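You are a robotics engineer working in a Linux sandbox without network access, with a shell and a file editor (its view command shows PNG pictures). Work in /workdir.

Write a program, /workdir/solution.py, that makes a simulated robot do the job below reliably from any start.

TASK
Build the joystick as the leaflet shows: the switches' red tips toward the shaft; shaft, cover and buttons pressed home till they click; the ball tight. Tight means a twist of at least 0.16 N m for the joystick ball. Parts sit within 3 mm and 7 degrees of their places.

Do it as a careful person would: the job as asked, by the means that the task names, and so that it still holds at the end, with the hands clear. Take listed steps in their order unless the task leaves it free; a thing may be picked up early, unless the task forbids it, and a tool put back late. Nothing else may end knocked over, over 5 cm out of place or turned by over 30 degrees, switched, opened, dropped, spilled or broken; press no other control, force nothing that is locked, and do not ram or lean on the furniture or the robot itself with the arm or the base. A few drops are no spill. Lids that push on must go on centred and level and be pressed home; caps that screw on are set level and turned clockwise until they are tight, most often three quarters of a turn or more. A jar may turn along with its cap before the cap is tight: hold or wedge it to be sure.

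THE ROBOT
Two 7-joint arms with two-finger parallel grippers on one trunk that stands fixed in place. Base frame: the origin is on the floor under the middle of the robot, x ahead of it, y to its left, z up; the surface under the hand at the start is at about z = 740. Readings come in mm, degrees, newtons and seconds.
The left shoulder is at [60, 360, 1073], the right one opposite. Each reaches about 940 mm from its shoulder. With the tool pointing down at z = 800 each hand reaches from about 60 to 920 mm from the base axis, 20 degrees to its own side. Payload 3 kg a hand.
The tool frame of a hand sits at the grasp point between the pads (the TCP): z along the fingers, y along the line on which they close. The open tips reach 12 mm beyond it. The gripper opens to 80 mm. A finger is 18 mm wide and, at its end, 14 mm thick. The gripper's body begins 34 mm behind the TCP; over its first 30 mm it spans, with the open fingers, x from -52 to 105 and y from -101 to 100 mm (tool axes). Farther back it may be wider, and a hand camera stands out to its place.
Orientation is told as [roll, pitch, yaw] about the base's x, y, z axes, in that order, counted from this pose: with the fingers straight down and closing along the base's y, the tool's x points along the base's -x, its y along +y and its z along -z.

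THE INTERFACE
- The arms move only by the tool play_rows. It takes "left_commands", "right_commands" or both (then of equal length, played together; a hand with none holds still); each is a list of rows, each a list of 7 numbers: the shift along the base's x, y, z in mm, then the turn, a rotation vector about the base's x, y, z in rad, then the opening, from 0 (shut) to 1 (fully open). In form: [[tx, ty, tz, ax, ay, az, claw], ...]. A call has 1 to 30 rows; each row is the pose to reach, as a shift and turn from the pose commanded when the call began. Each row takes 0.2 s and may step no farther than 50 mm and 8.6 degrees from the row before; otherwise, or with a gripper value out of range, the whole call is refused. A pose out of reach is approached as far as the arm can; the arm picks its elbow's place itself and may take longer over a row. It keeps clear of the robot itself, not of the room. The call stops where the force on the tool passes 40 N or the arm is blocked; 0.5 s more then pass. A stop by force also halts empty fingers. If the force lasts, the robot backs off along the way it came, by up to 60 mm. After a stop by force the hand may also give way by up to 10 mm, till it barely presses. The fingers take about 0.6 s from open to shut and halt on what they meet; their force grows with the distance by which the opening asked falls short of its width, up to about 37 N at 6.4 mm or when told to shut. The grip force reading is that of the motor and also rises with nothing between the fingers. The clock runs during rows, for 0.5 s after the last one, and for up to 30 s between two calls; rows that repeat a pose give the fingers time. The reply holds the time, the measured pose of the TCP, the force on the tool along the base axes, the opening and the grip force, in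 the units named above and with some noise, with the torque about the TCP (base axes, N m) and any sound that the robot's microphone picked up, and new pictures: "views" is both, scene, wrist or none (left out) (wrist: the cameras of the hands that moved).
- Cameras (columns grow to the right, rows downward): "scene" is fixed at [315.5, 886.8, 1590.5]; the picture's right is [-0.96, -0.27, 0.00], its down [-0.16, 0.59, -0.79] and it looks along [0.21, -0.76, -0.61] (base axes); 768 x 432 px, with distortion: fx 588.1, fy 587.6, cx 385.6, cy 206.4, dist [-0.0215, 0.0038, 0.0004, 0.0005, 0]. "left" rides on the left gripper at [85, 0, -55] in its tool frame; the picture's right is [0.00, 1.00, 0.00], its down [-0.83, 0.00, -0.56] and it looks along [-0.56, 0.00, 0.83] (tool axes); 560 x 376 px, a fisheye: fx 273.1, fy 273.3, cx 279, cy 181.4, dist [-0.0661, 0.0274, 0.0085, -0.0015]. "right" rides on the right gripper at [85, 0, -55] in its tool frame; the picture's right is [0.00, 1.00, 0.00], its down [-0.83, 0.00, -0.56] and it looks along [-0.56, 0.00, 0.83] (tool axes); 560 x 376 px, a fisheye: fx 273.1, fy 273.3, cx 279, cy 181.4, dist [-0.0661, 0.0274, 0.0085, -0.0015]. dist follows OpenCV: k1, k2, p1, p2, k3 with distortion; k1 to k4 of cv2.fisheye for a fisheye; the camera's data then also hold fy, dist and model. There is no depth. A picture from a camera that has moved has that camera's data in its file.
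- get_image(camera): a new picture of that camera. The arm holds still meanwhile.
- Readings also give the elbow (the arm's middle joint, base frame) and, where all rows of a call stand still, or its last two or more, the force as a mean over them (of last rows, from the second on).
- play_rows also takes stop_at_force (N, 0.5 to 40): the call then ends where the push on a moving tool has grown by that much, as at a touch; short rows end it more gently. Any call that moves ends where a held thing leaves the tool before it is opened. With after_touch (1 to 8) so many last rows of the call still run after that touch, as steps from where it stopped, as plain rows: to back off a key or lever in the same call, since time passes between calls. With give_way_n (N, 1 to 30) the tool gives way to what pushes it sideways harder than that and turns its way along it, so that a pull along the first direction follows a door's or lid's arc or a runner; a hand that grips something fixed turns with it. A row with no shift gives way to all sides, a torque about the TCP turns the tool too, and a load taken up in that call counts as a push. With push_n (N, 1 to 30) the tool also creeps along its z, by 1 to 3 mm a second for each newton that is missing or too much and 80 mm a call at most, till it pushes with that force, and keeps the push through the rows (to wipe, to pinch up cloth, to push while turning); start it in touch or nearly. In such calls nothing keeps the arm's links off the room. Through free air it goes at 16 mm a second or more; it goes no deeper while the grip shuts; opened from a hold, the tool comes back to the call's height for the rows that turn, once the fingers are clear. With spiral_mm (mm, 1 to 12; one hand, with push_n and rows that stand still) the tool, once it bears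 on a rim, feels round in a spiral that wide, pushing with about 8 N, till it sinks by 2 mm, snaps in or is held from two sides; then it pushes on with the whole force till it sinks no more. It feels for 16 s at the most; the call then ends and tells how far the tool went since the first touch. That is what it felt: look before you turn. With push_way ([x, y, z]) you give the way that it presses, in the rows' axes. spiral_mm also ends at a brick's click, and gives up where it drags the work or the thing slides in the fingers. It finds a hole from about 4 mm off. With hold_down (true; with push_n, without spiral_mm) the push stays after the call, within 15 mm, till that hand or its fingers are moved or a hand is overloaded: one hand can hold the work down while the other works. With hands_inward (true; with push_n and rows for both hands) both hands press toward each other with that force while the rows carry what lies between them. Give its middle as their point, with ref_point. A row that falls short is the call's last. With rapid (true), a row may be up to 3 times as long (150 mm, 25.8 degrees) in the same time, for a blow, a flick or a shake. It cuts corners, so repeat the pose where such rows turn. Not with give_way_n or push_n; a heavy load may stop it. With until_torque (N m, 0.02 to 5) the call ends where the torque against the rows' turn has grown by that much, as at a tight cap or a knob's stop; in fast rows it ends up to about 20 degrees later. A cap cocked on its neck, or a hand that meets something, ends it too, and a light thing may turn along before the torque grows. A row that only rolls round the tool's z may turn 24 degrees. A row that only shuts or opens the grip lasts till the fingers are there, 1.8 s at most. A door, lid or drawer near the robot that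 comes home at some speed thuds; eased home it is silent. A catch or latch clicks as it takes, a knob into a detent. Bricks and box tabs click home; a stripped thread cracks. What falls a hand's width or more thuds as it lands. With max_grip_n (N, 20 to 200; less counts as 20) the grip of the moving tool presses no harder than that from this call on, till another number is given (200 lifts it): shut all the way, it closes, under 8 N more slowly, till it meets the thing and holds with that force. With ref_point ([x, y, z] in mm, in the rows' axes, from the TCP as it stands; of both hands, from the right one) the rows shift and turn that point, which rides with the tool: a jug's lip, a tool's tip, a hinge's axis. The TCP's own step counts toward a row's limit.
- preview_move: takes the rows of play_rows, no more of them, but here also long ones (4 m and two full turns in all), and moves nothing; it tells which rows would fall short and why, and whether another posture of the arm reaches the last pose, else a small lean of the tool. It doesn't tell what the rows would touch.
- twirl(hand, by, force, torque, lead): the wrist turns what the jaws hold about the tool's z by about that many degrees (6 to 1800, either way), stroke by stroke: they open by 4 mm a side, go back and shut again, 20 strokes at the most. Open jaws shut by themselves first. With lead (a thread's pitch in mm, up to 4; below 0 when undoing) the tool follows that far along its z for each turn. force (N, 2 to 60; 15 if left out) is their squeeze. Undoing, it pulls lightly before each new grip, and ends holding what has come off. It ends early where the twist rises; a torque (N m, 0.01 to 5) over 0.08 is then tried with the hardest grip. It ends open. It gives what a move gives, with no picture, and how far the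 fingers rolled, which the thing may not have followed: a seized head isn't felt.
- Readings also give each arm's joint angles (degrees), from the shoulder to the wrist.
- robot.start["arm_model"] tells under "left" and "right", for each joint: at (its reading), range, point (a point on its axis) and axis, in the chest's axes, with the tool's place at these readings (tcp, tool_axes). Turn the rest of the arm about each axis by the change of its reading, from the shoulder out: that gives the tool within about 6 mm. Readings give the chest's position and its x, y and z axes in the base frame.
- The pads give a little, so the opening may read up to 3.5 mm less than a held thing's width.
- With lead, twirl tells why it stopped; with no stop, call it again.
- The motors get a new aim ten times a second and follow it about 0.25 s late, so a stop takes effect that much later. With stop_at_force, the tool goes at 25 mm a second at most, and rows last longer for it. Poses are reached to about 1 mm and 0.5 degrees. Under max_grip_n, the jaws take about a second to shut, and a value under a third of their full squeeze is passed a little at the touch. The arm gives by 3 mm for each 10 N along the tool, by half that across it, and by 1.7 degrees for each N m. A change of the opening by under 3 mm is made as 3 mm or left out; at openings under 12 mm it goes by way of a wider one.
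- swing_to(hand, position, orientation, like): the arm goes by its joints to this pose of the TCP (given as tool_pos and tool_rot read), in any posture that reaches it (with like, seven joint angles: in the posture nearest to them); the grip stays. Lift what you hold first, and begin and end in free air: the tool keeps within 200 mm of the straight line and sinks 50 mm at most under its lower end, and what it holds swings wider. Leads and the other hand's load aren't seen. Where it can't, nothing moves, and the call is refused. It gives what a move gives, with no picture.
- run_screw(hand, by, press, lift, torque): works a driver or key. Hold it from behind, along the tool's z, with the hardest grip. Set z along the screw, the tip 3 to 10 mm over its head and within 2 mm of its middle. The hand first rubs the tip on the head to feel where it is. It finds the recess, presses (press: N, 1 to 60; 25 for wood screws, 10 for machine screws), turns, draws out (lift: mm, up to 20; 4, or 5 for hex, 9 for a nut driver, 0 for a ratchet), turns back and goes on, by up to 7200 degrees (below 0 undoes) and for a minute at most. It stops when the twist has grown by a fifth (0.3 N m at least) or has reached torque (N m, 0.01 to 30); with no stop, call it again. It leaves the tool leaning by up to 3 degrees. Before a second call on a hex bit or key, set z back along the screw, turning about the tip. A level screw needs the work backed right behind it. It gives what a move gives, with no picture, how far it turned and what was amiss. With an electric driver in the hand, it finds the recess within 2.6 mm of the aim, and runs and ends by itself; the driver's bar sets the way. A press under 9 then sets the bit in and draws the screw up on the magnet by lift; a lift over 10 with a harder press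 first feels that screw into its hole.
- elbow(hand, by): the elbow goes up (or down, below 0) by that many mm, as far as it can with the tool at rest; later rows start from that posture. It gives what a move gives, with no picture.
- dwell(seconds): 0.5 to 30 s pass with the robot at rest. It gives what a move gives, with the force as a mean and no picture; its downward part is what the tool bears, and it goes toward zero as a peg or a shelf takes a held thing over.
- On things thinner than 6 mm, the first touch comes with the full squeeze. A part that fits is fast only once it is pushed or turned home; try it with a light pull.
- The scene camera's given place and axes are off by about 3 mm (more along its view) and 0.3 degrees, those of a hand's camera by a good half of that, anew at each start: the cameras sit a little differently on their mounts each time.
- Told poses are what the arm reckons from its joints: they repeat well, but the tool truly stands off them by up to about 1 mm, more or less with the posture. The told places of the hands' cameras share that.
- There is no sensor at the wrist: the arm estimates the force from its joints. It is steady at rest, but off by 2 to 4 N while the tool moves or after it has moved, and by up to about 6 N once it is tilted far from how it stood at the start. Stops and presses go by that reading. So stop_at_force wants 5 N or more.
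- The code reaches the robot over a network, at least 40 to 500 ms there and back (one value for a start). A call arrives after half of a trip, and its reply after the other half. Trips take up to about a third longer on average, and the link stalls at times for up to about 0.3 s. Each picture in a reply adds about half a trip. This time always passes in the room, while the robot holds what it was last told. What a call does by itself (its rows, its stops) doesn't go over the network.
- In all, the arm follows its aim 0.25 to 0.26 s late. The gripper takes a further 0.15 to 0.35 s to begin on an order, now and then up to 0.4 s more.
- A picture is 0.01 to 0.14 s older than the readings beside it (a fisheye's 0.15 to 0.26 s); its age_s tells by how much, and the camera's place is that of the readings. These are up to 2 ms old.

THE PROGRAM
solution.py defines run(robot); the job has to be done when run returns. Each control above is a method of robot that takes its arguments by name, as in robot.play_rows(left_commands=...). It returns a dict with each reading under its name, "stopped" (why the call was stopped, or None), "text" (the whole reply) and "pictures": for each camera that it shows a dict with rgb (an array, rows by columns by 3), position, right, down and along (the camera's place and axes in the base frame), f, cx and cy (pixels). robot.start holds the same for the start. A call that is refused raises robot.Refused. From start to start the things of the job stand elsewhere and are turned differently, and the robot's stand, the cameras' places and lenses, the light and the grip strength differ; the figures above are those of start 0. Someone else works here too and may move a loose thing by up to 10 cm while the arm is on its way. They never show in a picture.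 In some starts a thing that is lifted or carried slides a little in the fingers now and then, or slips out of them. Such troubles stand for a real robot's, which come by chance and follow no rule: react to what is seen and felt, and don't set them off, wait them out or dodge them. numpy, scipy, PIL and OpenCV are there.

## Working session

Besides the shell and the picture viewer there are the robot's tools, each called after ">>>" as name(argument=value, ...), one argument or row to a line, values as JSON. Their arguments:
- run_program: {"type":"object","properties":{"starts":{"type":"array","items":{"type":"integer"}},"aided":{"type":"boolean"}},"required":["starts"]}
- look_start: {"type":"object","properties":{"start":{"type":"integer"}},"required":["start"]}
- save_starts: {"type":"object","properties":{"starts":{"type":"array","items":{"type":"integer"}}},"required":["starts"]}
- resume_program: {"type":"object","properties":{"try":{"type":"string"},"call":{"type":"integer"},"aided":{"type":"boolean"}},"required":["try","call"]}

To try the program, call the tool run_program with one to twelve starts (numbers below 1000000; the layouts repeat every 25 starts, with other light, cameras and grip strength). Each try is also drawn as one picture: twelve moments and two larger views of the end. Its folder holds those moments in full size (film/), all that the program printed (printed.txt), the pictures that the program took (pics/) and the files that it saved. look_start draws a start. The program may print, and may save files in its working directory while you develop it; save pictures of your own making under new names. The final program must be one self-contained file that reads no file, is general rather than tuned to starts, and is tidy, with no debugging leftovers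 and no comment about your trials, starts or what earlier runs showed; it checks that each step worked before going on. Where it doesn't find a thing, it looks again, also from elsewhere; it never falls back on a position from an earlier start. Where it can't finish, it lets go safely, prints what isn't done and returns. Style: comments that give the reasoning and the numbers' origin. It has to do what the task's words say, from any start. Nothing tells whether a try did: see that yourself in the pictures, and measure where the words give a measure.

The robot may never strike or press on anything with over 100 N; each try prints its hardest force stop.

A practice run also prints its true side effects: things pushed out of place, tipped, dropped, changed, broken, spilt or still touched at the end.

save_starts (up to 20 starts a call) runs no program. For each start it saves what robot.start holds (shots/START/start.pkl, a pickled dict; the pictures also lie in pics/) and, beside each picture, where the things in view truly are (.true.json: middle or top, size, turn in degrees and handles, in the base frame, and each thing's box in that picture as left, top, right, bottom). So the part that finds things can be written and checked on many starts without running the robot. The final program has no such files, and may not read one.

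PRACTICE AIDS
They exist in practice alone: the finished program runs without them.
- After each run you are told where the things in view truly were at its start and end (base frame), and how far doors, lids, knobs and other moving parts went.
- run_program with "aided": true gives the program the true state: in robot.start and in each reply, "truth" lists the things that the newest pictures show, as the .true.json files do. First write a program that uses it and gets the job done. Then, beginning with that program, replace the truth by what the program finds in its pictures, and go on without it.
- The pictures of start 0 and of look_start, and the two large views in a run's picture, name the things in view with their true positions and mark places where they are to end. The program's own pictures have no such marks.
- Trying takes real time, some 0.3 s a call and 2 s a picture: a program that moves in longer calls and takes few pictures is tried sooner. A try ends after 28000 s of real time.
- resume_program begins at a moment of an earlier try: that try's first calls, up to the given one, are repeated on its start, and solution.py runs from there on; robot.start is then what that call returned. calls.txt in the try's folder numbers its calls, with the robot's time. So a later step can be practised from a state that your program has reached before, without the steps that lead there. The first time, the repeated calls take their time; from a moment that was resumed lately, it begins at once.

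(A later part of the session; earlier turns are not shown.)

```bash
cd /workdir && cp solution.py dev/final_041.py && rm -rf src_041 && cp -r src src_041 && wc -l solution.py && python -c "import ast;ast.parse(open('solution.py').read())" && python -m pyflakes solution.py 2>&1 | head; grep -n "open(\|pickle\|truth\|np.save\|imwrite" solution.py | head
```

```text
2191 solution.py
python3.13: No module named pyflakes
```

>>> run_program(
  starts=[112,113,114,115,116,117,118,119,120,121,122,123],
)

```text
start 112: the program ran to its end; ended at 885 s after 457 calls; force stops 0; side effects: none; picture: runs/041_start112/film.png
truly, at the start (base frame, mm): micro switch middle [584.0, -238.0, 745.0], turned -93.0 degrees; micro switch middle [643.0, -20.0, 745.0], turned -22.0 degrees; micro switch middle [752.0, -346.0, 745.0], turned -130.0 degrees; micro switch middle [747.0, -154.0, 745.0], turned -165.0 degrees; centring bush middle [540.0, -288.0, 747.0], turned 107.0 degrees; dust washer middle [693.0, -319.0, 752.0], turned -83.0 degrees; shaft sleeve middle [536.0, -168.0, 746.0], turned 77.0 degrees; joystick shaft middle [685.0, -256.0, 777.0], turned -83.0 degrees; joystick cover middle [634.0, 91.0, 763.0], turned 88.0 degrees; fire button middle [472.0, -82.0, 754.0], turned 67.0 degrees; fire button middle [745.0, -85.0, 754.0], turned 177.0 degrees; joystick ball middle [514.0, -22.0, 756.0], turned 170.0 degrees; parts block middle [689.0, -288.0, 745.0], turned -83.0 degrees; joystick base middle [630.0, -130.0, 750.0], turned -90.0 degrees; blue adapter middle [600.0, 275.0, 748.0], turned -98.0 degrees
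truly, at the end (base frame, mm): micro switch middle [630.0, -80.0, 760.0], turned 178.0 degrees; micro switch middle [629.0, -131.0, 760.0], turned -1.0 degrees; micro switch middle [655.0, -106.0, 760.0], turned 89.0 degrees; micro switch middle [605.0, -105.0, 760.0], turned -92.0 degrees; centring bush middle [630.0, -105.0, 773.0], turned 118.0 degrees; dust washer middle [630.0, -105.0, 796.0], turned 13.0 degrees; shaft sleeve middle [630.0, -106.0, 804.0], turned 76.0 degrees; joystick shaft middle [630.0, -106.0, 788.0], turned -2.0 degrees; joystick cover middle [629.0, -130.0, 772.0], turned -92.0 degrees; fire button middle [649.0, -172.0, 781.0], turned 50.0 degrees; fire button middle [607.0, -171.0, 781.0], turned 176.0 degrees; joystick ball middle [630.0, -106.0, 827.0], turned 153.0 degrees; joystick base middle [629.0, -130.0, 750.0], turned -92.0 degrees; parts block middle [689.0, -288.0, 745.0], turned -83.0 degrees; leaflet middle [889.0, -74.0, 873.0], turned -87.0 degrees; white kit box inner wall middle [463.0, 460.0, 741.0], turned to 0.0 degrees (shut 90.0, open 0.0)
truly, parts that move: white kit box inner wall turns from 90 (shut) to 0 (open) degrees: 0 at the start, 0 to 0 on the way, 0 at the end; white kit box wall top turns from 90 (shut) to 0 (open) degrees: -0 at the start, -0 to -0 on the way, -0 at the end; white kit box right front ear turns from 90 (shut) to 0 (open) degrees: -0 at the start, -0 to -0 on the way, -0 at the end; white kit box front wall turns from 90 (shut) to 0 (open) degrees: -0 at the start, -0 to -0 on the way, -0 at the end; white kit box right side turns from 90 (shut) to 0 (open) degrees: 0 at the start, 0 to 0 on the way, 0 at the end
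The joystick is built.

start 113: the program ran to its end; ended at 1399 s after 674 calls; force stops 0; side effects: none; picture: runs/041_start113/film.png
truly, at the start (base frame, mm): micro switch middle [735.0, -339.0, 745.0], turned 172.0 degrees; micro switch middle [879.0, -194.0, 745.0], turned -155.0 degrees; micro switch middle [579.0, -146.0, 745.0], turned -53.0 degrees; micro switch middle [670.0, -252.0, 745.0], turned -55.0 degrees; centring bush middle [650.0, -437.0, 747.0], turned -21.0 degrees; dust washer middle [901.0, -453.0, 752.0], turned -55.0 degrees; shaft sleeve middle [584.0, -422.0, 746.0], turned -134.0 degrees; joystick shaft middle [866.0, -401.0, 777.0], turned -55.0 degrees; joystick cover middle [830.0, -24.0, 763.0], turned -45.0 degrees; fire button middle [692.0, -87.0, 754.0], turned 180.0 degrees; fire button middle [617.0, 76.0, 754.0], turned 29.0 degrees; joystick ball middle [601.0, -331.0, 756.0], turned -64.0 degrees; blue adapter middle [750.0, 175.0, 748.0], turned -98.0 degrees; screw tin middle [845.0, 175.0, 750.0], turned -70.0 degrees; white kit box right front ear middle [660.0, 252.0, 741.0], turned to -0.0 degrees (shut 90.0, open 0.0); white kit box right side middle [758.0, 252.0, 741.0], turned to 0.0 degrees (shut 90.0, open 0.0)
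truly, at the end (base frame, mm): micro switch middle [807.0, -210.0, 760.0], turned 82.0 degrees; micro switch middle [756.0, -203.0, 760.0], turned -98.0 degrees; micro switch middle [785.0, -181.0, 760.0], turned 172.0 degrees; micro switch middle [778.0, -231.0, 760.0], turned -8.0 degrees; centring bush middle [782.0, -206.0, 773.0], turned -14.0 degrees; dust washer middle [782.0, -206.0, 796.0], turned 7.0 degrees; shaft sleeve middle [781.0, -206.0, 804.0], turned -121.0 degrees; joystick shaft middle [781.0, -206.0, 788.0], turned -8.0 degrees; joystick cover middle [778.0, -230.0, 772.0], turned -98.0 degrees; fire button middle [793.0, -274.0, 781.0], turned 156.0 degrees; fire button middle [751.0, -268.0, 781.0], turned 14.0 degrees; joystick ball middle [781.0, -206.0, 827.0], turned -58.0 degrees; joystick base middle [778.0, -230.0, 750.0], turned -98.0 degrees; parts block middle [884.0, -427.0, 745.0], turned -55.0 degrees; leaflet middle [1101.0, -149.0, 873.0], turned -101.0 degrees; blue adapter middle [750.0, 175.0, 748.0], turned -98.0 degrees
truly, parts that move: white kit box right front ear turns from 90 (shut) to 0 (open) degrees: -0 at the start, -0 to -0 on the way, -0 at the end; white kit box right side turns from 90 (shut) to 0 (open) degrees: 0 at the start, 0 to 0 on the way, 0 at the end; white kit box inner wall turns from 90 (shut) to 0 (open) degrees: 0 at the start, 0 to 0 on the way, 0 at the end; white kit box wall top turns from 90 (shut) to 0 (open) degrees: -0 at the start, -0 to -0 on the way, -0 at the end; white kit box right back ear turns from 90 (shut) to 0 (open) degrees: 0 at the start, 0 to 0 on the way, 0 at the end
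cover: the cover does not go in
sleeve: the sleeve slipped out of the fingers
The joystick is built.

start 114: the program ran to its end; ended at 1250 s after 601 calls; force stops 0; side effects: none; picture: runs/041_start114/film.png
truly, at the start (base frame, mm): micro switch middle [847.0, -192.0, 745.0], turned 98.0 degrees; micro switch middle [641.0, -143.0, 745.0], turned -94.0 degrees; micro switch middle [624.0, -436.0, 745.0], turned -70.0 degrees; micro switch middle [606.0, -31.0, 745.0], turned 101.0 degrees; centring bush middle [575.0, -474.0, 747.0], turned -100.0 degrees; dust washer middle [832.0, -468.0, 752.0], turned -65.0 degrees; shaft sleeve middle [637.0, -188.0, 746.0], turned -25.0 degrees; joystick shaft middle [805.0, -411.0, 777.0], turned -65.0 degrees; joystick cover middle [721.0, -32.0, 763.0], turned -172.0 degrees; fire button middle [596.0, 25.0, 754.0], turned 76.0 degrees; fire button middle [756.0, 68.0, 754.0], turned 83.0 degrees; joystick ball middle [861.0, -131.0, 756.0], turned -78.0 degrees; blue adapter middle [700.0, 175.0, 748.0], turned -98.0 degrees; screw tin middle [795.0, 175.0, 750.0], turned -70.0 degrees; white kit box right side middle [708.0, 252.0, 741.0], turned to 0.0 degrees (shut 90.0, open 0.0); white kit box right front ear middle [610.0, 252.0, 741.0], turned to -0.0 degrees (shut 90.0, open 0.0)
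truly, at the end (base frame, mm): micro switch middle [756.0, -209.0, 760.0], turned 82.0 degrees; micro switch middle [706.0, -202.0, 760.0], turned -98.0 degrees; micro switch middle [727.0, -231.0, 760.0], turned -8.0 degrees; micro switch middle [734.0, -180.0, 760.0], turned 172.0 degrees; dust washer middle [731.0, -206.0, 796.0], turned 7.0 degrees; shaft sleeve middle [731.0, -206.0, 804.0], turned -33.0 degrees; joystick shaft middle [731.0, -206.0, 788.0], turned -8.0 degrees; joystick cover middle [727.0, -230.0, 772.0], turned -98.0 degrees; fire button middle [743.0, -274.0, 781.0], turned 40.0 degrees; fire button middle [701.0, -268.0, 781.0], turned 55.0 degrees; joystick ball middle [731.0, -206.0, 827.0], turned -101.0 degrees; joystick base middle [727.0, -230.0, 750.0], turned -98.0 degrees; parts block middle [818.0, -440.0, 745.0], turned -65.0 degrees; leaflet middle [1038.0, -315.0, 873.0], turned -84.0 degrees; white kit box inner wall middle [563.0, 360.0, 741.0], turned to 0.0 degrees (shut 90.0, open 0.0); white kit box wall top middle [587.0, 360.0, 741.0], turned to -0.0 degrees (shut 90.0, open 0.0)
truly, parts that move: white kit box right side turns from 90 (shut) to 0 (open) degrees: 0 at the start, 0 to 0 on the way, 0 at the end; white kit box right front ear turns from 90 (shut) to 0 (open) degrees: -0 at the start, -0 to -0 on the way, -0 at the end; white kit box inner wall turns from 90 (shut) to 0 (open) degrees: 0 at the start, 0 to 0 on the way, 0 at the end; white kit box wall top turns from 90 (shut) to 0 (open) degrees: -0 at the start, -0 to -0 on the way, -0 at the end; white kit box front wall turns from 90 (shut) to 0 (open) degrees: -0 at the start, -0 to -0 on the way, -0 at the end; white kit box right back ear turns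 from 90 (shut) to 0 (open) degrees: 0 at the start, 0 to 0 on the way, 0 at the end
switch 4: the switch is no longer where it was
The joystick is built.

start 115: the program ran to its end; ended at 1636 s after 910 calls; force stops 0; side effects: none; picture: runs/041_start115/film.png
truly, at the start (base frame, mm): micro switch middle [601.0, -108.0, 745.0], turned 38.0 degrees; micro switch middle [694.0, -469.0, 745.0], turned 134.0 degrees; micro switch middle [598.0, -42.0, 745.0], turned -74.0 degrees; micro switch middle [837.0, -80.0, 745.0], turned 24.0 degrees; centring bush middle [850.0, -201.0, 747.0], turned -46.0 degrees; dust washer middle [747.0, -353.0, 752.0], turned -92.0 degrees; shaft sleeve middle [677.0, -356.0, 746.0], turned 4.0 degrees; joystick shaft middle [749.0, -290.0, 777.0], turned -92.0 degrees; joystick cover middle [814.0, 61.0, 763.0], turned 85.0 degrees; fire button middle [744.0, 212.0, 754.0], turned -31.0 degrees; fire button middle [544.0, -95.0, 754.0], turned -34.0 degrees; joystick ball middle [606.0, 99.0, 756.0], turned 59.0 degrees; blue adapter middle [700.0, 275.0, 748.0], turned -98.0 degrees; white kit box right front ear middle [610.0, 352.0, 741.0], turned to -0.0 degrees (shut 90.0, open 0.0); white kit box right side middle [708.0, 352.0, 741.0], turned to 0.0 degrees (shut 90.0, open 0.0); screw tin middle [795.0, 275.0, 750.0], turned -70.0 degrees
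truly, at the end (base frame, mm): dust washer middle [731.0, -107.0, 796.0], turned 11.0 degrees; shaft sleeve middle [731.0, -106.0, 804.0], turned 11.0 degrees; joystick shaft middle [731.0, -106.0, 788.0], turned -5.0 degrees; joystick cover middle [728.0, -130.0, 772.0], turned -96.0 degrees; fire button middle [703.0, -170.0, 781.0], turned -53.0 degrees; fire button middle [744.0, -174.0, 781.0], turned -55.0 degrees; joystick ball middle [731.0, -106.0, 827.0], turned -127.0 degrees; joystick base middle [728.0, -130.0, 750.0], turned -96.0 degrees; parts block middle [748.0, -321.0, 745.0], turned -92.0 degrees; leaflet middle [1043.0, -102.0, 873.0], turned -106.0 degrees; white kit box inner wall middle [563.0, 460.0, 741.0], turned to 0.0 degrees (shut 90.0, open 0.0); white kit box wall top middle [588.0, 460.0, 741.0], turned to -0.0 degrees (shut 90.0, open 0.0); blue adapter middle [700.0, 275.0, 748.0], turned -98.0 degrees; screw tin middle [795.0, 275.0, 750.0], turned -70.0 degrees; white kit box right front ear middle [610.0, 352.0, 741.0], turned to -0.0 degrees (shut 90.0, open 0.0); white kit box front wall middle [613.0, 460.0, 741.0], turned to -0.0 degrees (shut 90.0, open 0.0)
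truly, parts that move: white kit box right front ear turns from 90 (shut) to 0 (open) degrees: -0 at the start, -0 to -0 on the way, -0 at the end; white kit box right side turns from 90 (shut) to 0 (open) degrees: 0 at the start, 0 to 0 on the way, 0 at the end; white kit box inner wall turns from 90 (shut) to 0 (open) degrees: 0 at the start, 0 to 0 on the way, 0 at the end; white kit box wall top turns from 90 (shut) to 0 (open) degrees: -0 at the start, -0 to -0 on the way, -0 at the end; white kit box right back ear turns from 90 (shut) to 0 (open) degrees: 0 at the start, 0 to 0 on the way, 0 at the end; white kit box front wall turns from 90 (shut) to 0 (open) degrees: -0 at the start, -0 to -0 on the way, -0 at the end
switch 4: the switch slipped out of the fingers
cover: the cover does not click
ball: the ball slipped out of the fingers
The joystick is built.

start 116: the program ran to its end; ended at 944 s after 489 calls; force stops 0; side effects: none; picture: runs/041_start116/film.png
truly, at the start (base frame, mm): micro switch middle [595.0, -452.0, 745.0], turned 94.0 degrees; micro switch middle [482.0, -316.0, 745.0], turned -165.0 degrees; micro switch middle [846.0, -193.0, 745.0], turned -72.0 degrees; micro switch middle [475.0, -175.0, 745.0], turned 116.0 degrees; centring bush middle [797.0, -223.0, 747.0], turned 167.0 degrees; dust washer middle [783.0, -436.0, 752.0], turned -87.0 degrees; shaft sleeve middle [582.0, -232.0, 746.0], turned -178.0 degrees; joystick shaft middle [779.0, -373.0, 777.0], turned -87.0 degrees; joystick cover middle [778.0, -11.0, 763.0], turned -116.0 degrees; fire button middle [565.0, 29.0, 754.0], turned -37.0 degrees; fire button middle [565.0, -49.0, 754.0], turned -77.0 degrees; joystick ball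 middle [625.0, -19.0, 756.0], turned -55.0 degrees; blue adapter middle [650.0, 175.0, 748.0], turned -98.0 degrees; white kit box right front ear middle [560.0, 252.0, 741.0], turned to -0.0 degrees (shut 90.0, open 0.0); white kit box right side middle [658.0, 252.0, 741.0], turned to 0.0 degrees (shut 90.0, open 0.0); screw tin middle [745.0, 175.0, 750.0], turned -70.0 degrees
truly, at the end (base frame, mm): micro switch middle [680.0, -230.0, 760.0], turned -3.0 degrees; micro switch middle [706.0, -206.0, 760.0], turned 87.0 degrees; micro switch middle [656.0, -204.0, 760.0], turned -93.0 degrees; centring bush middle [681.0, -205.0, 773.0], turned 163.0 degrees; dust washer middle [681.0, -205.0, 796.0], turned 10.0 degrees; shaft sleeve middle [681.0, -205.0, 804.0], turned 178.0 degrees; joystick shaft middle [681.0, -205.0, 788.0], turned -3.0 degrees; joystick cover middle [680.0, -229.0, 772.0], turned -92.0 degrees; fire button middle [657.0, -270.0, 781.0], turned -70.0 degrees; fire button middle [699.0, -272.0, 781.0], turned -110.0 degrees; joystick ball middle [681.0, -205.0, 827.0], turned -72.0 degrees; joystick base middle [680.0, -229.0, 750.0], turned -93.0 degrees; parts block middle [781.0, -405.0, 745.0], turned -87.0 degrees; leaflet middle [1012.0, -206.0, 873.0], turned -101.0 degrees; white kit box inner wall middle [513.0, 360.0, 741.0], turned to 0.0 degrees (shut 90.0, open 0.0); white kit box wall top middle [537.0, 360.0, 741.0], turned to -0.0 degrees (shut 90.0, open 0.0)
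truly, parts that move: white kit box right front ear turns from 90 (shut) to 0 (open) degrees: -0 at the start, -0 to -0 on the way, -0 at the end; white kit box right side turns from 90 (shut) to 0 (open) degrees: 0 at the start, 0 to 0 on the way, 0 at the end; white kit box inner wall turns from 90 (shut) to 0 (open) degrees: 0 at the start, 0 to 0 on the way, 0 at the end; white kit box wall top turns from 90 (shut) to 0 (open) degrees: -0 at the start, -0 to -0 on the way, -0 at the end; white kit box front wall turns from 90 (shut) to 0 (open) degrees: -0 at the start, -0 to -0 on the way, -0 at the end; white kit box left front ear turns from 90 (shut) to 0 (open) degrees: -0 at the start, -0 to -0 on the way, -0 at the end; white kit box right back ear turns from 90 (shut) to 0 (open) degrees: 0 at the start, 0 to 0 on the way, 0 at the end; white kit box right lid wing turns from 90 (shut) to 0 (open) degrees: 0 at the start, 0 to 0 on the way, 0 at the end
switch 3: the switch slipped out of the fingers
The joystick is built.

start 117: the program ran to its end; ended at 855 s after 439 calls; force stops 0; side effects: none; picture: runs/041_start117/film.png
truly, at the start (base frame, mm): micro switch middle [640.0, -14.0, 745.0], turned -79.0 degrees; micro switch middle [617.0, -263.0, 745.0], turned -4.0 degrees; micro switch middle [518.0, 15.0, 745.0], turned 163.0 degrees; micro switch middle [598.0, -401.0, 745.0], turned 134.0 degrees; centring bush middle [821.0, -140.0, 747.0], turned 131.0 degrees; dust washer middle [786.0, -322.0, 752.0], turned -104.0 degrees; shaft sleeve middle [608.0, -143.0, 746.0], turned 52.0 degrees; joystick shaft middle [801.0, -261.0, 777.0], turned -104.0 degrees; joystick cover middle [839.0, 89.0, 763.0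], turned 43.0 degrees; fire button middle [836.0, -88.0, 754.0], turned 20.0 degrees; fire button middle [702.0, 60.0, 754.0], turned 163.0 degrees; joystick ball middle [631.0, -96.0, 756.0], turned 98.0 degrees; blue adapter middle [700.0, 275.0, 748.0], turned -98.0 degrees; white kit box right front ear middle [610.0, 352.0, 741.0], turned to -0.0 degrees (shut 90.0, open 0.0); white kit box right side middle [708.0, 352.0, 741.0], turned to 0.0 degrees (shut 90.0, open 0.0); screw tin middle [795.0, 275.0, 750.0], turned -70.0 degrees
truly, at the end (base frame, mm): micro switch middle [729.0, -131.0, 760.0], turned -5.0 degrees; micro switch middle [756.0, -108.0, 760.0], turned 85.0 degrees; micro switch middle [733.0, -81.0, 760.0], turned 175.0 degrees; micro switch middle [705.0, -104.0, 760.0], turned -95.0 degrees; dust washer middle [731.0, -106.0, 796.0], turned 11.0 degrees; shaft sleeve middle [731.0, -106.0, 804.0], turned 47.0 degrees; joystick shaft middle [730.0, -106.0, 788.0], turned -5.0 degrees; joystick cover middle [728.0, -130.0, 772.0], turned -95.0 degrees; fire button middle [746.0, -174.0, 781.0], turned 15.0 degrees; fire button middle [704.0, -170.0, 781.0], turned 142.0 degrees; joystick ball middle [730.0, -106.0, 828.0], turned 94.0 degrees; joystick base middle [728.0, -130.0, 750.0], turned -95.0 degrees; parts block middle [793.0, -292.0, 745.0], turned -104.0 degrees; leaflet middle [995.0, -263.0, 873.0], turned -85.0 degrees; white kit box inner wall middle [563.0, 460.0, 741.0], turned to 0.0 degrees (shut 90.0, open 0.0); white kit box wall top middle [587.0, 460.0, 741.0], turned to -0.0 degrees (shut 90.0, open 0.0)
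truly, parts that move: white kit box right front ear turns from 90 (shut) to 0 (open) degrees: -0 at the start, -0 to -0 on the way, -0 at the end; white kit box right side turns from 90 (shut) to 0 (open) degrees: 0 at the start, 0 to 0 on the way, 0 at the end; white kit box inner wall turns from 90 (shut) to 0 (open) degrees: 0 at the start, 0 to 0 on the way, 0 at the end; white kit box wall top turns from 90 (shut) to 0 (open) degrees: -0 at the start, -0 to -0 on the way, -0 at the end; white kit box right back ear turns from 90 (shut) to 0 (open) degrees: 0 at the start, 0 to 0 on the way, 0 at the end
The joystick is built.

start 118: the program ran to its end; ended at 806 s after 430 calls; force stops 0; side effects: none; picture: runs/041_start118/film.png
truly, at the start (base frame, mm): micro switch middle [514.0, -155.0, 745.0], turned -93.0 degrees; micro switch middle [591.0, -185.0, 745.0], turned -99.0 degrees; micro switch middle [494.0, -54.0, 745.0], turned 136.0 degrees; micro switch middle [662.0, -374.0, 745.0], turned 130.0 degrees; centring bush middle [520.0, -308.0, 747.0], turned 43.0 degrees; dust washer middle [783.0, -225.0, 752.0], turned -101.0 degrees; shaft sleeve middle [811.0, -373.0, 746.0], turned 38.0 degrees; joystick shaft middle [795.0, -163.0, 777.0], turned -101.0 degrees; joystick cover middle [765.0, 128.0, 763.0], turned 94.0 degrees; fire button middle [568.0, 108.0, 754.0], turned 77.0 degrees; fire button middle [583.0, -298.0, 754.0], turned 132.0 degrees; joystick ball middle [662.0, 0.0, 756.0], turned -61.0 degrees; joystick base middle [680.0, -130.0, 750.0], turned -90.0 degrees; blue adapter middle [650.0, 275.0, 748.0], turned -98.0 degrees; white kit box right front ear middle [560.0, 352.0, 741.0],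 turned to -0.0 degrees (shut 90.0, open 0.0); screw tin middle [745.0, 275.0, 750.0], turned -70.0 degrees
truly, at the end (base frame, mm): micro switch middle [680.0, -131.0, 760.0], turned 0.0 degrees; micro switch middle [705.0, -106.0, 760.0], turned 89.0 degrees; micro switch middle [655.0, -105.0, 760.0], turned -90.0 degrees; micro switch middle [680.0, -80.0, 760.0], turned 179.0 degrees; centring bush middle [680.0, -105.0, 773.0], turned 58.0 degrees; dust washer middle [680.0, -105.0, 796.0], turned 15.0 degrees; shaft sleeve middle [680.0, -106.0, 804.0], turned 71.0 degrees; joystick cover middle [680.0, -129.0, 772.0], turned -91.0 degrees; fire button middle [658.0, -171.0, 781.0], turned 46.0 degrees; fire button middle [700.0, -172.0, 781.0], turned 146.0 degrees; joystick ball middle [680.0, -105.0, 827.0], turned -77.0 degrees; joystick base middle [680.0, -129.0, 750.0], turned -91.0 degrees; parts block middle [789.0, -194.0, 745.0], turned -101.0 degrees; leaflet middle [1007.0, -94.0, 873.0], turned -95.0 degrees; white kit box inner wall middle [513.0, 460.0, 741.0], turned to 0.0 degrees (shut 90.0, open 0.0); white kit box wall top middle [537.0, 460.0, 741.0], turned to -0.0 degrees (shut 90.0, open 0.0)
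truly, parts that move: white kit box right front ear turns from 90 (shut) to 0 (open) degrees: -0 at the start, -0 to -0 on the way, -0 at the end; white kit box inner wall turns from 90 (shut) to 0 (open) degrees: 0 at the start, 0 to 0 on the way, 0 at the end; white kit box wall top turns from 90 (shut) to 0 (open) degrees: -0 at the start, -0 to -0 on the way, -0 at the end; white kit box front wall turns from 90 (shut) to 0 (open) degrees: -0 at the start, -0 to -0 on the way, -0 at the end; white kit box right side turns from 90 (shut) to 0 (open) degrees: 0 at the start, 0 to 0 on the way, 0 at the end; white kit box right back ear turns from 90 (shut) to 0 (open) degrees: 0 at the start, 0 to 0 on the way, 0 at the end; white kit box right lid wing turns from 90 (shut) to 0 (open) degrees: 0 at the start, 0 to 0 on the way, 0 at the end
The joystick is built.

start 119: the program ran to its end; ended at 936 s after 500 calls; force stops 0; side effects: none; picture: runs/041_start119/film.png
truly, at the start (base frame, mm): micro switch middle [614.0, 48.0, 745.0], turned 86.0 degrees; micro switch middle [817.0, -350.0, 745.0], turned 109.0 degrees; micro switch middle [633.0, -332.0, 745.0], turned -134.0 degrees; micro switch middle [626.0, -202.0, 745.0], turned -131.0 degrees; centring bush middle [533.0, -25.0, 747.0], turned -66.0 degrees; dust washer middle [857.0, -289.0, 752.0], turned -93.0 degrees; shaft sleeve middle [691.0, -372.0, 746.0], turned -113.0 degrees; joystick shaft middle [860.0, -226.0, 777.0], turned -93.0 degrees; joystick cover middle [797.0, 63.0, 763.0], turned -135.0 degrees; fire button middle [604.0, -19.0, 754.0], turned 90.0 degrees; fire button middle [631.0, 137.0, 754.0], turned -134.0 degrees; joystick ball middle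 [555.0, -243.0, 756.0], turned -141.0 degrees; joystick base middle [730.0, -130.0, 750.0], turned -90.0 degrees; blue adapter middle [700.0, 275.0, 748.0], turned -98.0 degrees; white kit box right front ear middle [610.0, 352.0, 741.0], turned to -0.0 degrees (shut 90.0, open 0.0)
truly, at the end (base frame, mm): micro switch middle [705.0, -103.0, 760.0], turned -96.0 degrees; micro switch middle [733.0, -81.0, 760.0], turned 174.0 degrees; micro switch middle [728.0, -131.0, 760.0], turned -6.0 degrees; micro switch middle [756.0, -109.0, 760.0], turned 84.0 degrees; centring bush middle [731.0, -106.0, 773.0], turned -87.0 degrees; dust washer middle [731.0, -106.0, 796.0], turned 10.0 degrees; shaft sleeve middle [731.0, -106.0, 804.0], turned -104.0 degrees; joystick cover middle [728.0, -130.0, 772.0], turned -96.0 degrees; fire button middle [744.0, -174.0, 781.0], turned 68.0 degrees; fire button middle [703.0, -169.0, 781.0], turned -170.0 degrees; joystick ball middle [731.0, -106.0, 827.0], turned -132.0 degrees; joystick base middle [728.0, -130.0, 750.0], turned -96.0 degrees; parts block middle [858.0, -258.0, 745.0], turned -93.0 degrees; leaflet middle [1034.0, -239.0, 873.0], turned -86.0 degrees; white kit box inner wall middle [563.0, 460.0, 741.0], turned to 0.0 degrees (shut 90.0, open 0.0); white kit box wall top middle [587.0, 460.0, 741.0], turned to -0.0 degrees (shut 90.0, open 0.0)
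truly, parts that move: white kit box right front ear turns from 90 (shut) to 0 (open) degrees: -0 at the start, -0 to -0 on the way, -0 at the end; white kit box inner wall turns from 90 (shut) to 0 (open) degrees: 0 at the start, 0 to 0 on the way, 0 at the end; white kit box wall top turns from 90 (shut) to 0 (open) degrees: -0 at the start, -0 to -0 on the way, -0 at the end; white kit box right back ear turns from 90 (shut) to 0 (open) degrees: 0 at the start, 0 to 0 on the way, 0 at the end; white kit box right side turns from 90 (shut) to 0 (open) degrees: 0 at the start, 0 to 0 on the way, 0 at the end
cover: the fingers did not close squarely on the cover
The joystick is built.

start 120: the program ran to its end; ended at 1117 s after 702 calls; force stops 0; side effects: none; picture: runs/041_start120/film.png
truly, at the start (base frame, mm): micro switch middle [628.0, -328.0, 745.0], turned 86.0 degrees; micro switch middle [526.0, -15.0, 745.0], turned 70.0 degrees; micro switch middle [572.0, -320.0, 745.0], turned -12.0 degrees; micro switch middle [537.0, -377.0, 745.0], turned 129.0 degrees; centring bush middle [479.0, -21.0, 747.0], turned 94.0 degrees; dust washer middle [683.0, -361.0, 752.0], turned -88.0 degrees; shaft sleeve middle [525.0, -211.0, 746.0], turned 176.0 degrees; joystick shaft middle [681.0, -298.0, 777.0], turned -88.0 degrees; joystick cover middle [566.0, 112.0, 763.0], turned -111.0 degrees; fire button middle [562.0, -155.0, 754.0], turned 79.0 degrees; fire button middle [516.0, -79.0, 754.0], turned -64.0 degrees; joystick ball middle [815.0, 75.0, 756.0], turned -147.0 degrees; joystick base middle [680.0, -130.0, 750.0], turned -90.0 degrees; blue adapter middle [650.0, 275.0, 748.0], turned -98.0 degrees; screw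 tin middle [745.0, 275.0, 750.0], turned -70.0 degrees
truly, at the end (base frame, mm): micro switch middle [680.0, -80.0, 760.0], turned 179.0 degrees; micro switch middle [655.0, -105.0, 760.0], turned -90.0 degrees; micro switch middle [706.0, -106.0, 760.0], turned 90.0 degrees; micro switch middle [680.0, -131.0, 760.0], turned -1.0 degrees; centring bush middle [680.0, -106.0, 773.0], turned 77.0 degrees; dust washer middle [680.0, -106.0, 796.0], turned 5.0 degrees; shaft sleeve middle [680.0, -105.0, 804.0], turned 177.0 degrees; joystick shaft middle [680.0, -105.0, 788.0], turned 0.0 degrees; joystick cover middle [680.0, -129.0, 772.0], turned -90.0 degrees; fire button middle [700.0, -172.0, 781.0], turned 79.0 degrees; fire button middle [658.0, -171.0, 781.0], turned -79.0 degrees; joystick ball middle [680.0, -105.0, 827.0], turned 168.0 degrees; joystick base middle [680.0, -129.0, 750.0], turned -90.0 degrees; parts block middle [682.0, -329.0, 745.0], turned -88.0 degrees; leaflet middle [928.0, -233.0, 873.0], turned -107.0 degrees; white kit box inner wall middle [513.0, 460.0, 741.0], turned to 0.0 degrees (shut 90.0, open 0.0)
truly, parts that move: white kit box inner wall turns from 90 (shut) to 0 (open) degrees: 0 at the start, 0 to 0 on the way, 0 at the end; white kit box wall top turns from 90 (shut) to 0 (open) degrees: -0 at the start, -0 to -0 on the way, -0 at the end; white kit box right front ear turns from 90 (shut) to 0 (open) degrees: -0 at the start, -0 to -0 on the way, -0 at the end; white kit box front wall turns from 90 (shut) to 0 (open) degrees: -0 at the start, -0 to -0 on the way, -0 at the end; white kit box right side turns from 90 (shut) to 0 (open) degrees: 0 at the start, 0 to 0 on the way, 0 at the end; white kit box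 right back ear turns from 90 (shut) to 0 (open) degrees: 0 at the start, 0 to 0 on the way, 0 at the end
far parts: the ball is no longer where it was
switch 3: the fingers did not close squarely on the switch
The joystick is built.

start 121: the program ran to its end; ended at 975 s after 489 calls; force stops 0; side effects: none; picture: runs/041_start121/film.png
truly, at the start (base frame, mm): micro switch middle [544.0, -132.0, 745.0], turned -106.0 degrees; micro switch middle [494.0, -9.0, 745.0], turned -142.0 degrees; micro switch middle [583.0, -161.0, 745.0], turned 95.0 degrees; micro switch middle [629.0, -327.0, 745.0], turned -170.0 degrees; centring bush middle [563.0, -232.0, 747.0], turned 64.0 degrees; dust washer middle [729.0, -342.0, 752.0], turned -72.0 degrees; shaft sleeve middle [846.0, -320.0, 746.0], turned -103.0 degrees; joystick shaft middle [710.0, -282.0, 777.0], turned -72.0 degrees; joystick cover middle [730.0, 61.0, 763.0], turned -88.0 degrees; fire button middle [577.0, 24.0, 754.0], turned 114.0 degrees; fire button middle [819.0, -231.0, 754.0], turned -159.0 degrees; joystick ball middle [787.0, -110.0, 756.0], turned -28.0 degrees; blue adapter middle [650.0, 275.0, 748.0], turned -98.0 degrees; white kit box right front ear middle [560.0, 352.0, 741.0], turned to -0.0 degrees (shut 90.0, open 0.0); screw tin middle [745.0, 275.0, 750.0], turned -70.0 degrees; joystick base middle [680.0, -130.0, 750.0], turned -90.0 degrees
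truly, at the end (base frame, mm): micro switch middle [681.0, -82.0, 760.0], turned 178.0 degrees; micro switch middle [679.0, -133.0, 760.0], turned -2.0 degrees; micro switch middle [705.0, -108.0, 760.0], turned 88.0 degrees; micro switch middle [655.0, -107.0, 760.0], turned -92.0 degrees; centring bush middle [680.0, -107.0, 773.0], turned 76.0 degrees; dust washer middle [680.0, -108.0, 796.0], turned -13.0 degrees; shaft sleeve middle [680.0, -108.0, 804.0], turned -91.0 degrees; joystick shaft middle [680.0, -107.0, 788.0], turned -2.0 degrees; joystick cover middle [679.0, -131.0, 772.0], turned -92.0 degrees; fire button middle [699.0, -174.0, 781.0], turned 97.0 degrees; fire button middle [657.0, -173.0, 781.0], turned -145.0 degrees; joystick ball middle [680.0, -107.0, 827.0], turned -30.0 degrees; joystick base middle [679.0, -131.0, 750.0], turned -92.0 degrees; parts block middle [720.0, -312.0, 745.0], turned -72.0 degrees; leaflet middle [997.0, -224.0, 873.0], turned -93.0 degrees; white kit box inner wall middle [513.0, 460.0, 741.0], turned to 0.0 degrees (shut 90.0, open 0.0)
truly, parts that move: white kit box right front ear turns from 90 (shut) to 0 (open) degrees: -0 at the start, -0 to -0 on the way, -0 at the end; white kit box inner wall turns from 90 (shut) to 0 (open) degrees: 0 at the start, 0 to 0 on the way, 0 at the end; white kit box wall top turns from 90 (shut) to 0 (open) degrees: -0 at the start, -0 to -0 on the way, -0 at the end; white kit box front wall turns from 90 (shut) to 0 (open) degrees: -0 at the start, -0 to -0 on the way, -0 at the end; white kit box right side turns from 90 (shut) to 0 (open) degrees: 0 at the start, 0 to 0 on the way, 0 at the end; white kit box right back ear turns from 90 (shut) to 0 (open) degrees: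 0 at the start, 0 to 0 on the way, 0 at the end
switch 1: the fingers did not close squarely on the switch
The joystick is built.

start 122: the program ran to its end; ended at 984 s after 500 calls; force stops 0; side effects: none; picture: runs/041_start122/film.png
truly, at the start (base frame, mm): micro switch middle [575.0, 3.0, 745.0], turned -48.0 degrees; micro switch middle [809.0, -256.0, 745.0], turned -51.0 degrees; micro switch middle [613.0, 58.0, 745.0], turned 0.0 degrees; micro switch middle [876.0, -301.0, 745.0], turned 126.0 degrees; centring bush middle [524.0, -82.0, 747.0], turned 179.0 degrees; dust washer middle [783.0, -378.0, 752.0], turned -100.0 degrees; shaft sleeve middle [586.0, -384.0, 746.0], turned -78.0 degrees; joystick shaft middle [795.0, -316.0, 777.0], turned -100.0 degrees; joystick cover middle [774.0, 149.0, 763.0], turned -161.0 degrees; fire button middle [593.0, -59.0, 754.0], turned 52.0 degrees; fire button middle [715.0, -9.0, 754.0], turned -141.0 degrees; joystick ball middle [597.0, -153.0, 756.0], turned -139.0 degrees; blue adapter middle [700.0, 275.0, 748.0], turned -98.0 degrees; white kit box right front ear middle [610.0, 352.0, 741.0], turned to -0.0 degrees (shut 90.0, open 0.0); screw tin middle [795.0, 275.0, 750.0], turned -70.0 degrees; white kit box right side middle [708.0, 352.0, 741.0], turned to 0.0 degrees (shut 90.0, open 0.0)
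truly, at the end (base frame, mm): micro switch middle [705.0, -103.0, 760.0], turned -97.0 degrees; micro switch middle [733.0, -81.0, 760.0], turned 173.0 degrees; micro switch middle [756.0, -109.0, 760.0], turned 84.0 degrees; micro switch middle [728.0, -131.0, 760.0], turned -7.0 degrees; centring bush middle [731.0, -106.0, 773.0], turned 158.0 degrees; dust washer middle [731.0, -106.0, 796.0], turned 9.0 degrees; shaft sleeve middle [731.0, -106.0, 804.0], turned -55.0 degrees; joystick shaft middle [731.0, -106.0, 788.0], turned -6.0 degrees; joystick cover middle [728.0, -130.0, 772.0], turned -97.0 degrees; fire button middle [702.0, -169.0, 781.0], turned 31.0 degrees; fire button middle [744.0, -174.0, 781.0], turned -162.0 degrees; joystick ball middle [731.0, -106.0, 827.0], turned -145.0 degrees; joystick base middle [728.0, -130.0, 750.0], turned -97.0 degrees; parts block middle [789.0, -347.0, 745.0], turned -100.0 degrees; leaflet middle [1042.0, -176.0, 873.0], turned -101.0 degrees; white kit box inner wall middle [563.0, 460.0, 741.0], turned to 0.0 degrees (shut 90.0, open 0.0)
truly, parts that move: white kit box right front ear turns from 90 (shut) to 0 (open) degrees: -0 at the start, -0 to -0 on the way, -0 at the end; white kit box right side turns from 90 (shut) to 0 (open) degrees: 0 at the start, 0 to 0 on the way, 0 at the end; white kit box inner wall turns from 90 (shut) to 0 (open) degrees: 0 at the start, 0 to 0 on the way, 0 at the end; white kit box wall top turns from 90 (shut) to 0 (open) degrees: -0 at the start, -0 to -0 on the way, -0 at the end; white kit box front wall turns from 90 (shut) to 0 (open) degrees: -0 at the start, -0 to -0 on the way, -0 at the end; white kit box right back ear turns from 90 (shut) to 0 (open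) degrees: 0 at the start, 0 to 0 on the way, 0 at the end
switch 1: the fingers did not close squarely on the switch
The joystick is built.

start 123: the program ran to its end; ended at 1173 s after 641 calls; force stops 0; side effects: none; picture: runs/041_start123/film.png
truly, at the start (base frame, mm): micro switch middle [554.0, -212.0, 745.0], turned -95.0 degrees; micro switch middle [592.0, -266.0, 745.0], turned 107.0 degrees; micro switch middle [532.0, -326.0, 745.0], turned 122.0 degrees; micro switch middle [893.0, -442.0, 745.0], turned -63.0 degrees; centring bush middle [628.0, -360.0, 747.0], turned 1.0 degrees; dust washer middle [739.0, -458.0, 752.0], turned -60.0 degrees; shaft sleeve middle [558.0, -402.0, 746.0], turned -149.0 degrees; joystick shaft middle [707.0, -403.0, 777.0], turned -60.0 degrees; joystick cover middle [803.0, 27.0, 763.0], turned 114.0 degrees; fire button middle [821.0, -103.0, 754.0], turned -169.0 degrees; fire button middle [543.0, 20.0, 754.0], turned -56.0 degrees; joystick ball middle [811.0, -341.0, 756.0], turned 2.0 degrees; white kit box right front ear middle [610.0, 252.0, 741.0], turned to -0.0 degrees (shut 90.0, open 0.0); blue adapter middle [700.0, 175.0, 748.0], turned -98.0 degrees; white kit box right side middle [708.0, 252.0, 741.0], turned to 0.0 degrees (shut 90.0, open 0.0); white kit box inner wall middle [563.0, 360.0, 741.0], turned to 0.0 degrees (shut 90.0, open 0.0)
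truly, at the end (base frame, mm): micro switch middle [729.0, -231.0, 760.0], turned -2.0 degrees; micro switch middle [755.0, -206.0, 760.0], turned 88.0 degrees; micro switch middle [731.0, -180.0, 760.0], turned 178.0 degrees; micro switch middle [705.0, -205.0, 760.0], turned -92.0 degrees; centring bush middle [730.0, -205.0, 773.0], turned 14.0 degrees; dust washer middle [730.0, -205.0, 796.0], turned 14.0 degrees; shaft sleeve middle [730.0, -205.0, 804.0], turned -136.0 degrees; joystick shaft middle [730.0, -205.0, 788.0], turned 87.0 degrees; joystick cover middle [729.0, -229.0, 772.0], turned -92.0 degrees; fire button middle [707.0, -271.0, 781.0], turned 174.0 degrees; fire button middle [749.0, -272.0, 781.0], turned -87.0 degrees; joystick ball middle [730.0, -205.0, 827.0], turned 16.0 degrees; joystick base middle [729.0, -229.0, 750.0], turned -92.0 degrees; parts block middle [723.0, -430.0, 745.0], turned -60.0 degrees; leaflet middle [1032.0, -168.0, 873.0], turned -87.0 degrees; white kit box inner wall middle [563.0, 360.0, 741.0], turned to 0.0 degrees (shut 90.0, open 0.0)
truly, parts that move: white kit box right front ear turns from 90 (shut) to 0 (open) degrees: -0 at the start, -0 to -0 on the way, -0 at the end; white kit box right side turns from 90 (shut) to 0 (open) degrees: 0 at the start, 0 to 0 on the way, 0 at the end; white kit box inner wall turns from 90 (shut) to 0 (open) degrees: 0 at the start, 0 to 0 on the way, 0 at the end; white kit box wall top turns from 90 (shut) to 0 (open) degrees: -0 at the start, -0 to -0 on the way, -0 at the end; white kit box front wall turns from 90 (shut) to 0 (open) degrees: -0 at the start, -0 to -0 on the way, -0 at the end; white kit box left front ear turns from 90 (shut) to 0 (open) degrees: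 -0 at the start, -0 to -0 on the way, -0 at the end; white kit box right back ear turns from 90 (shut) to 0 (open) degrees: 0 at the start, 0 to 0 on the way, 0 at the end
switch 3: the switch slipped out of the fingers
shaft: the shaft slipped out of the fingers
The joystick is built.
```

```bash
cd /workdir; ls runs/041_start115 runs/041_start115/film | head -40; cat runs/041_start115/printed.txt; tail -25 runs/041_start115/calls.txt | cut -c1-260
```

```text
runs/041_start115:
calls.txt
film
film.png
pics
printed.txt
solution.py

runs/041_start115/film:
00_0s.png
01_38s.png
02_114s.png
03_163s.png
04_232s.png
05_387s.png
06_533s.png
07_815s.png
08_956s.png
09_1119s.png
10_1382s.png
11_1636s.png
switch 4: the switch slipped out of the fingers
cover: the cover does not click
ball: the ball slipped out of the fingers
The joystick is built.
886 1438.7 s play_rows
887 1439.5 s play_rows
888 1440.8 s dwell
889 1440.9 s get_image
890 1443.6 s play_rows
891 1487.2 s twirl
892 1488.8 s play_rows
893 1541.9 s twirl
894 1543.5 s play_rows
895 1596.6 s twirl
896 1598.2 s play_rows
897 1619.5 s twirl
898 1621.6 s play_rows
899 1622.8 s play_rows
900 1624.1 s dwell
901 1625.1 s play_rows
902 1626.4 s dwell
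903 1627.4 s play_rows
904 1628.7 s dwell
905 1630.7 s play_rows
906 1632.0 s dwell
907 1632.9 s play_rows
908 1634.2 s dwell
909 1635.0 s play_rows
910 1635.8 s play_rows
```

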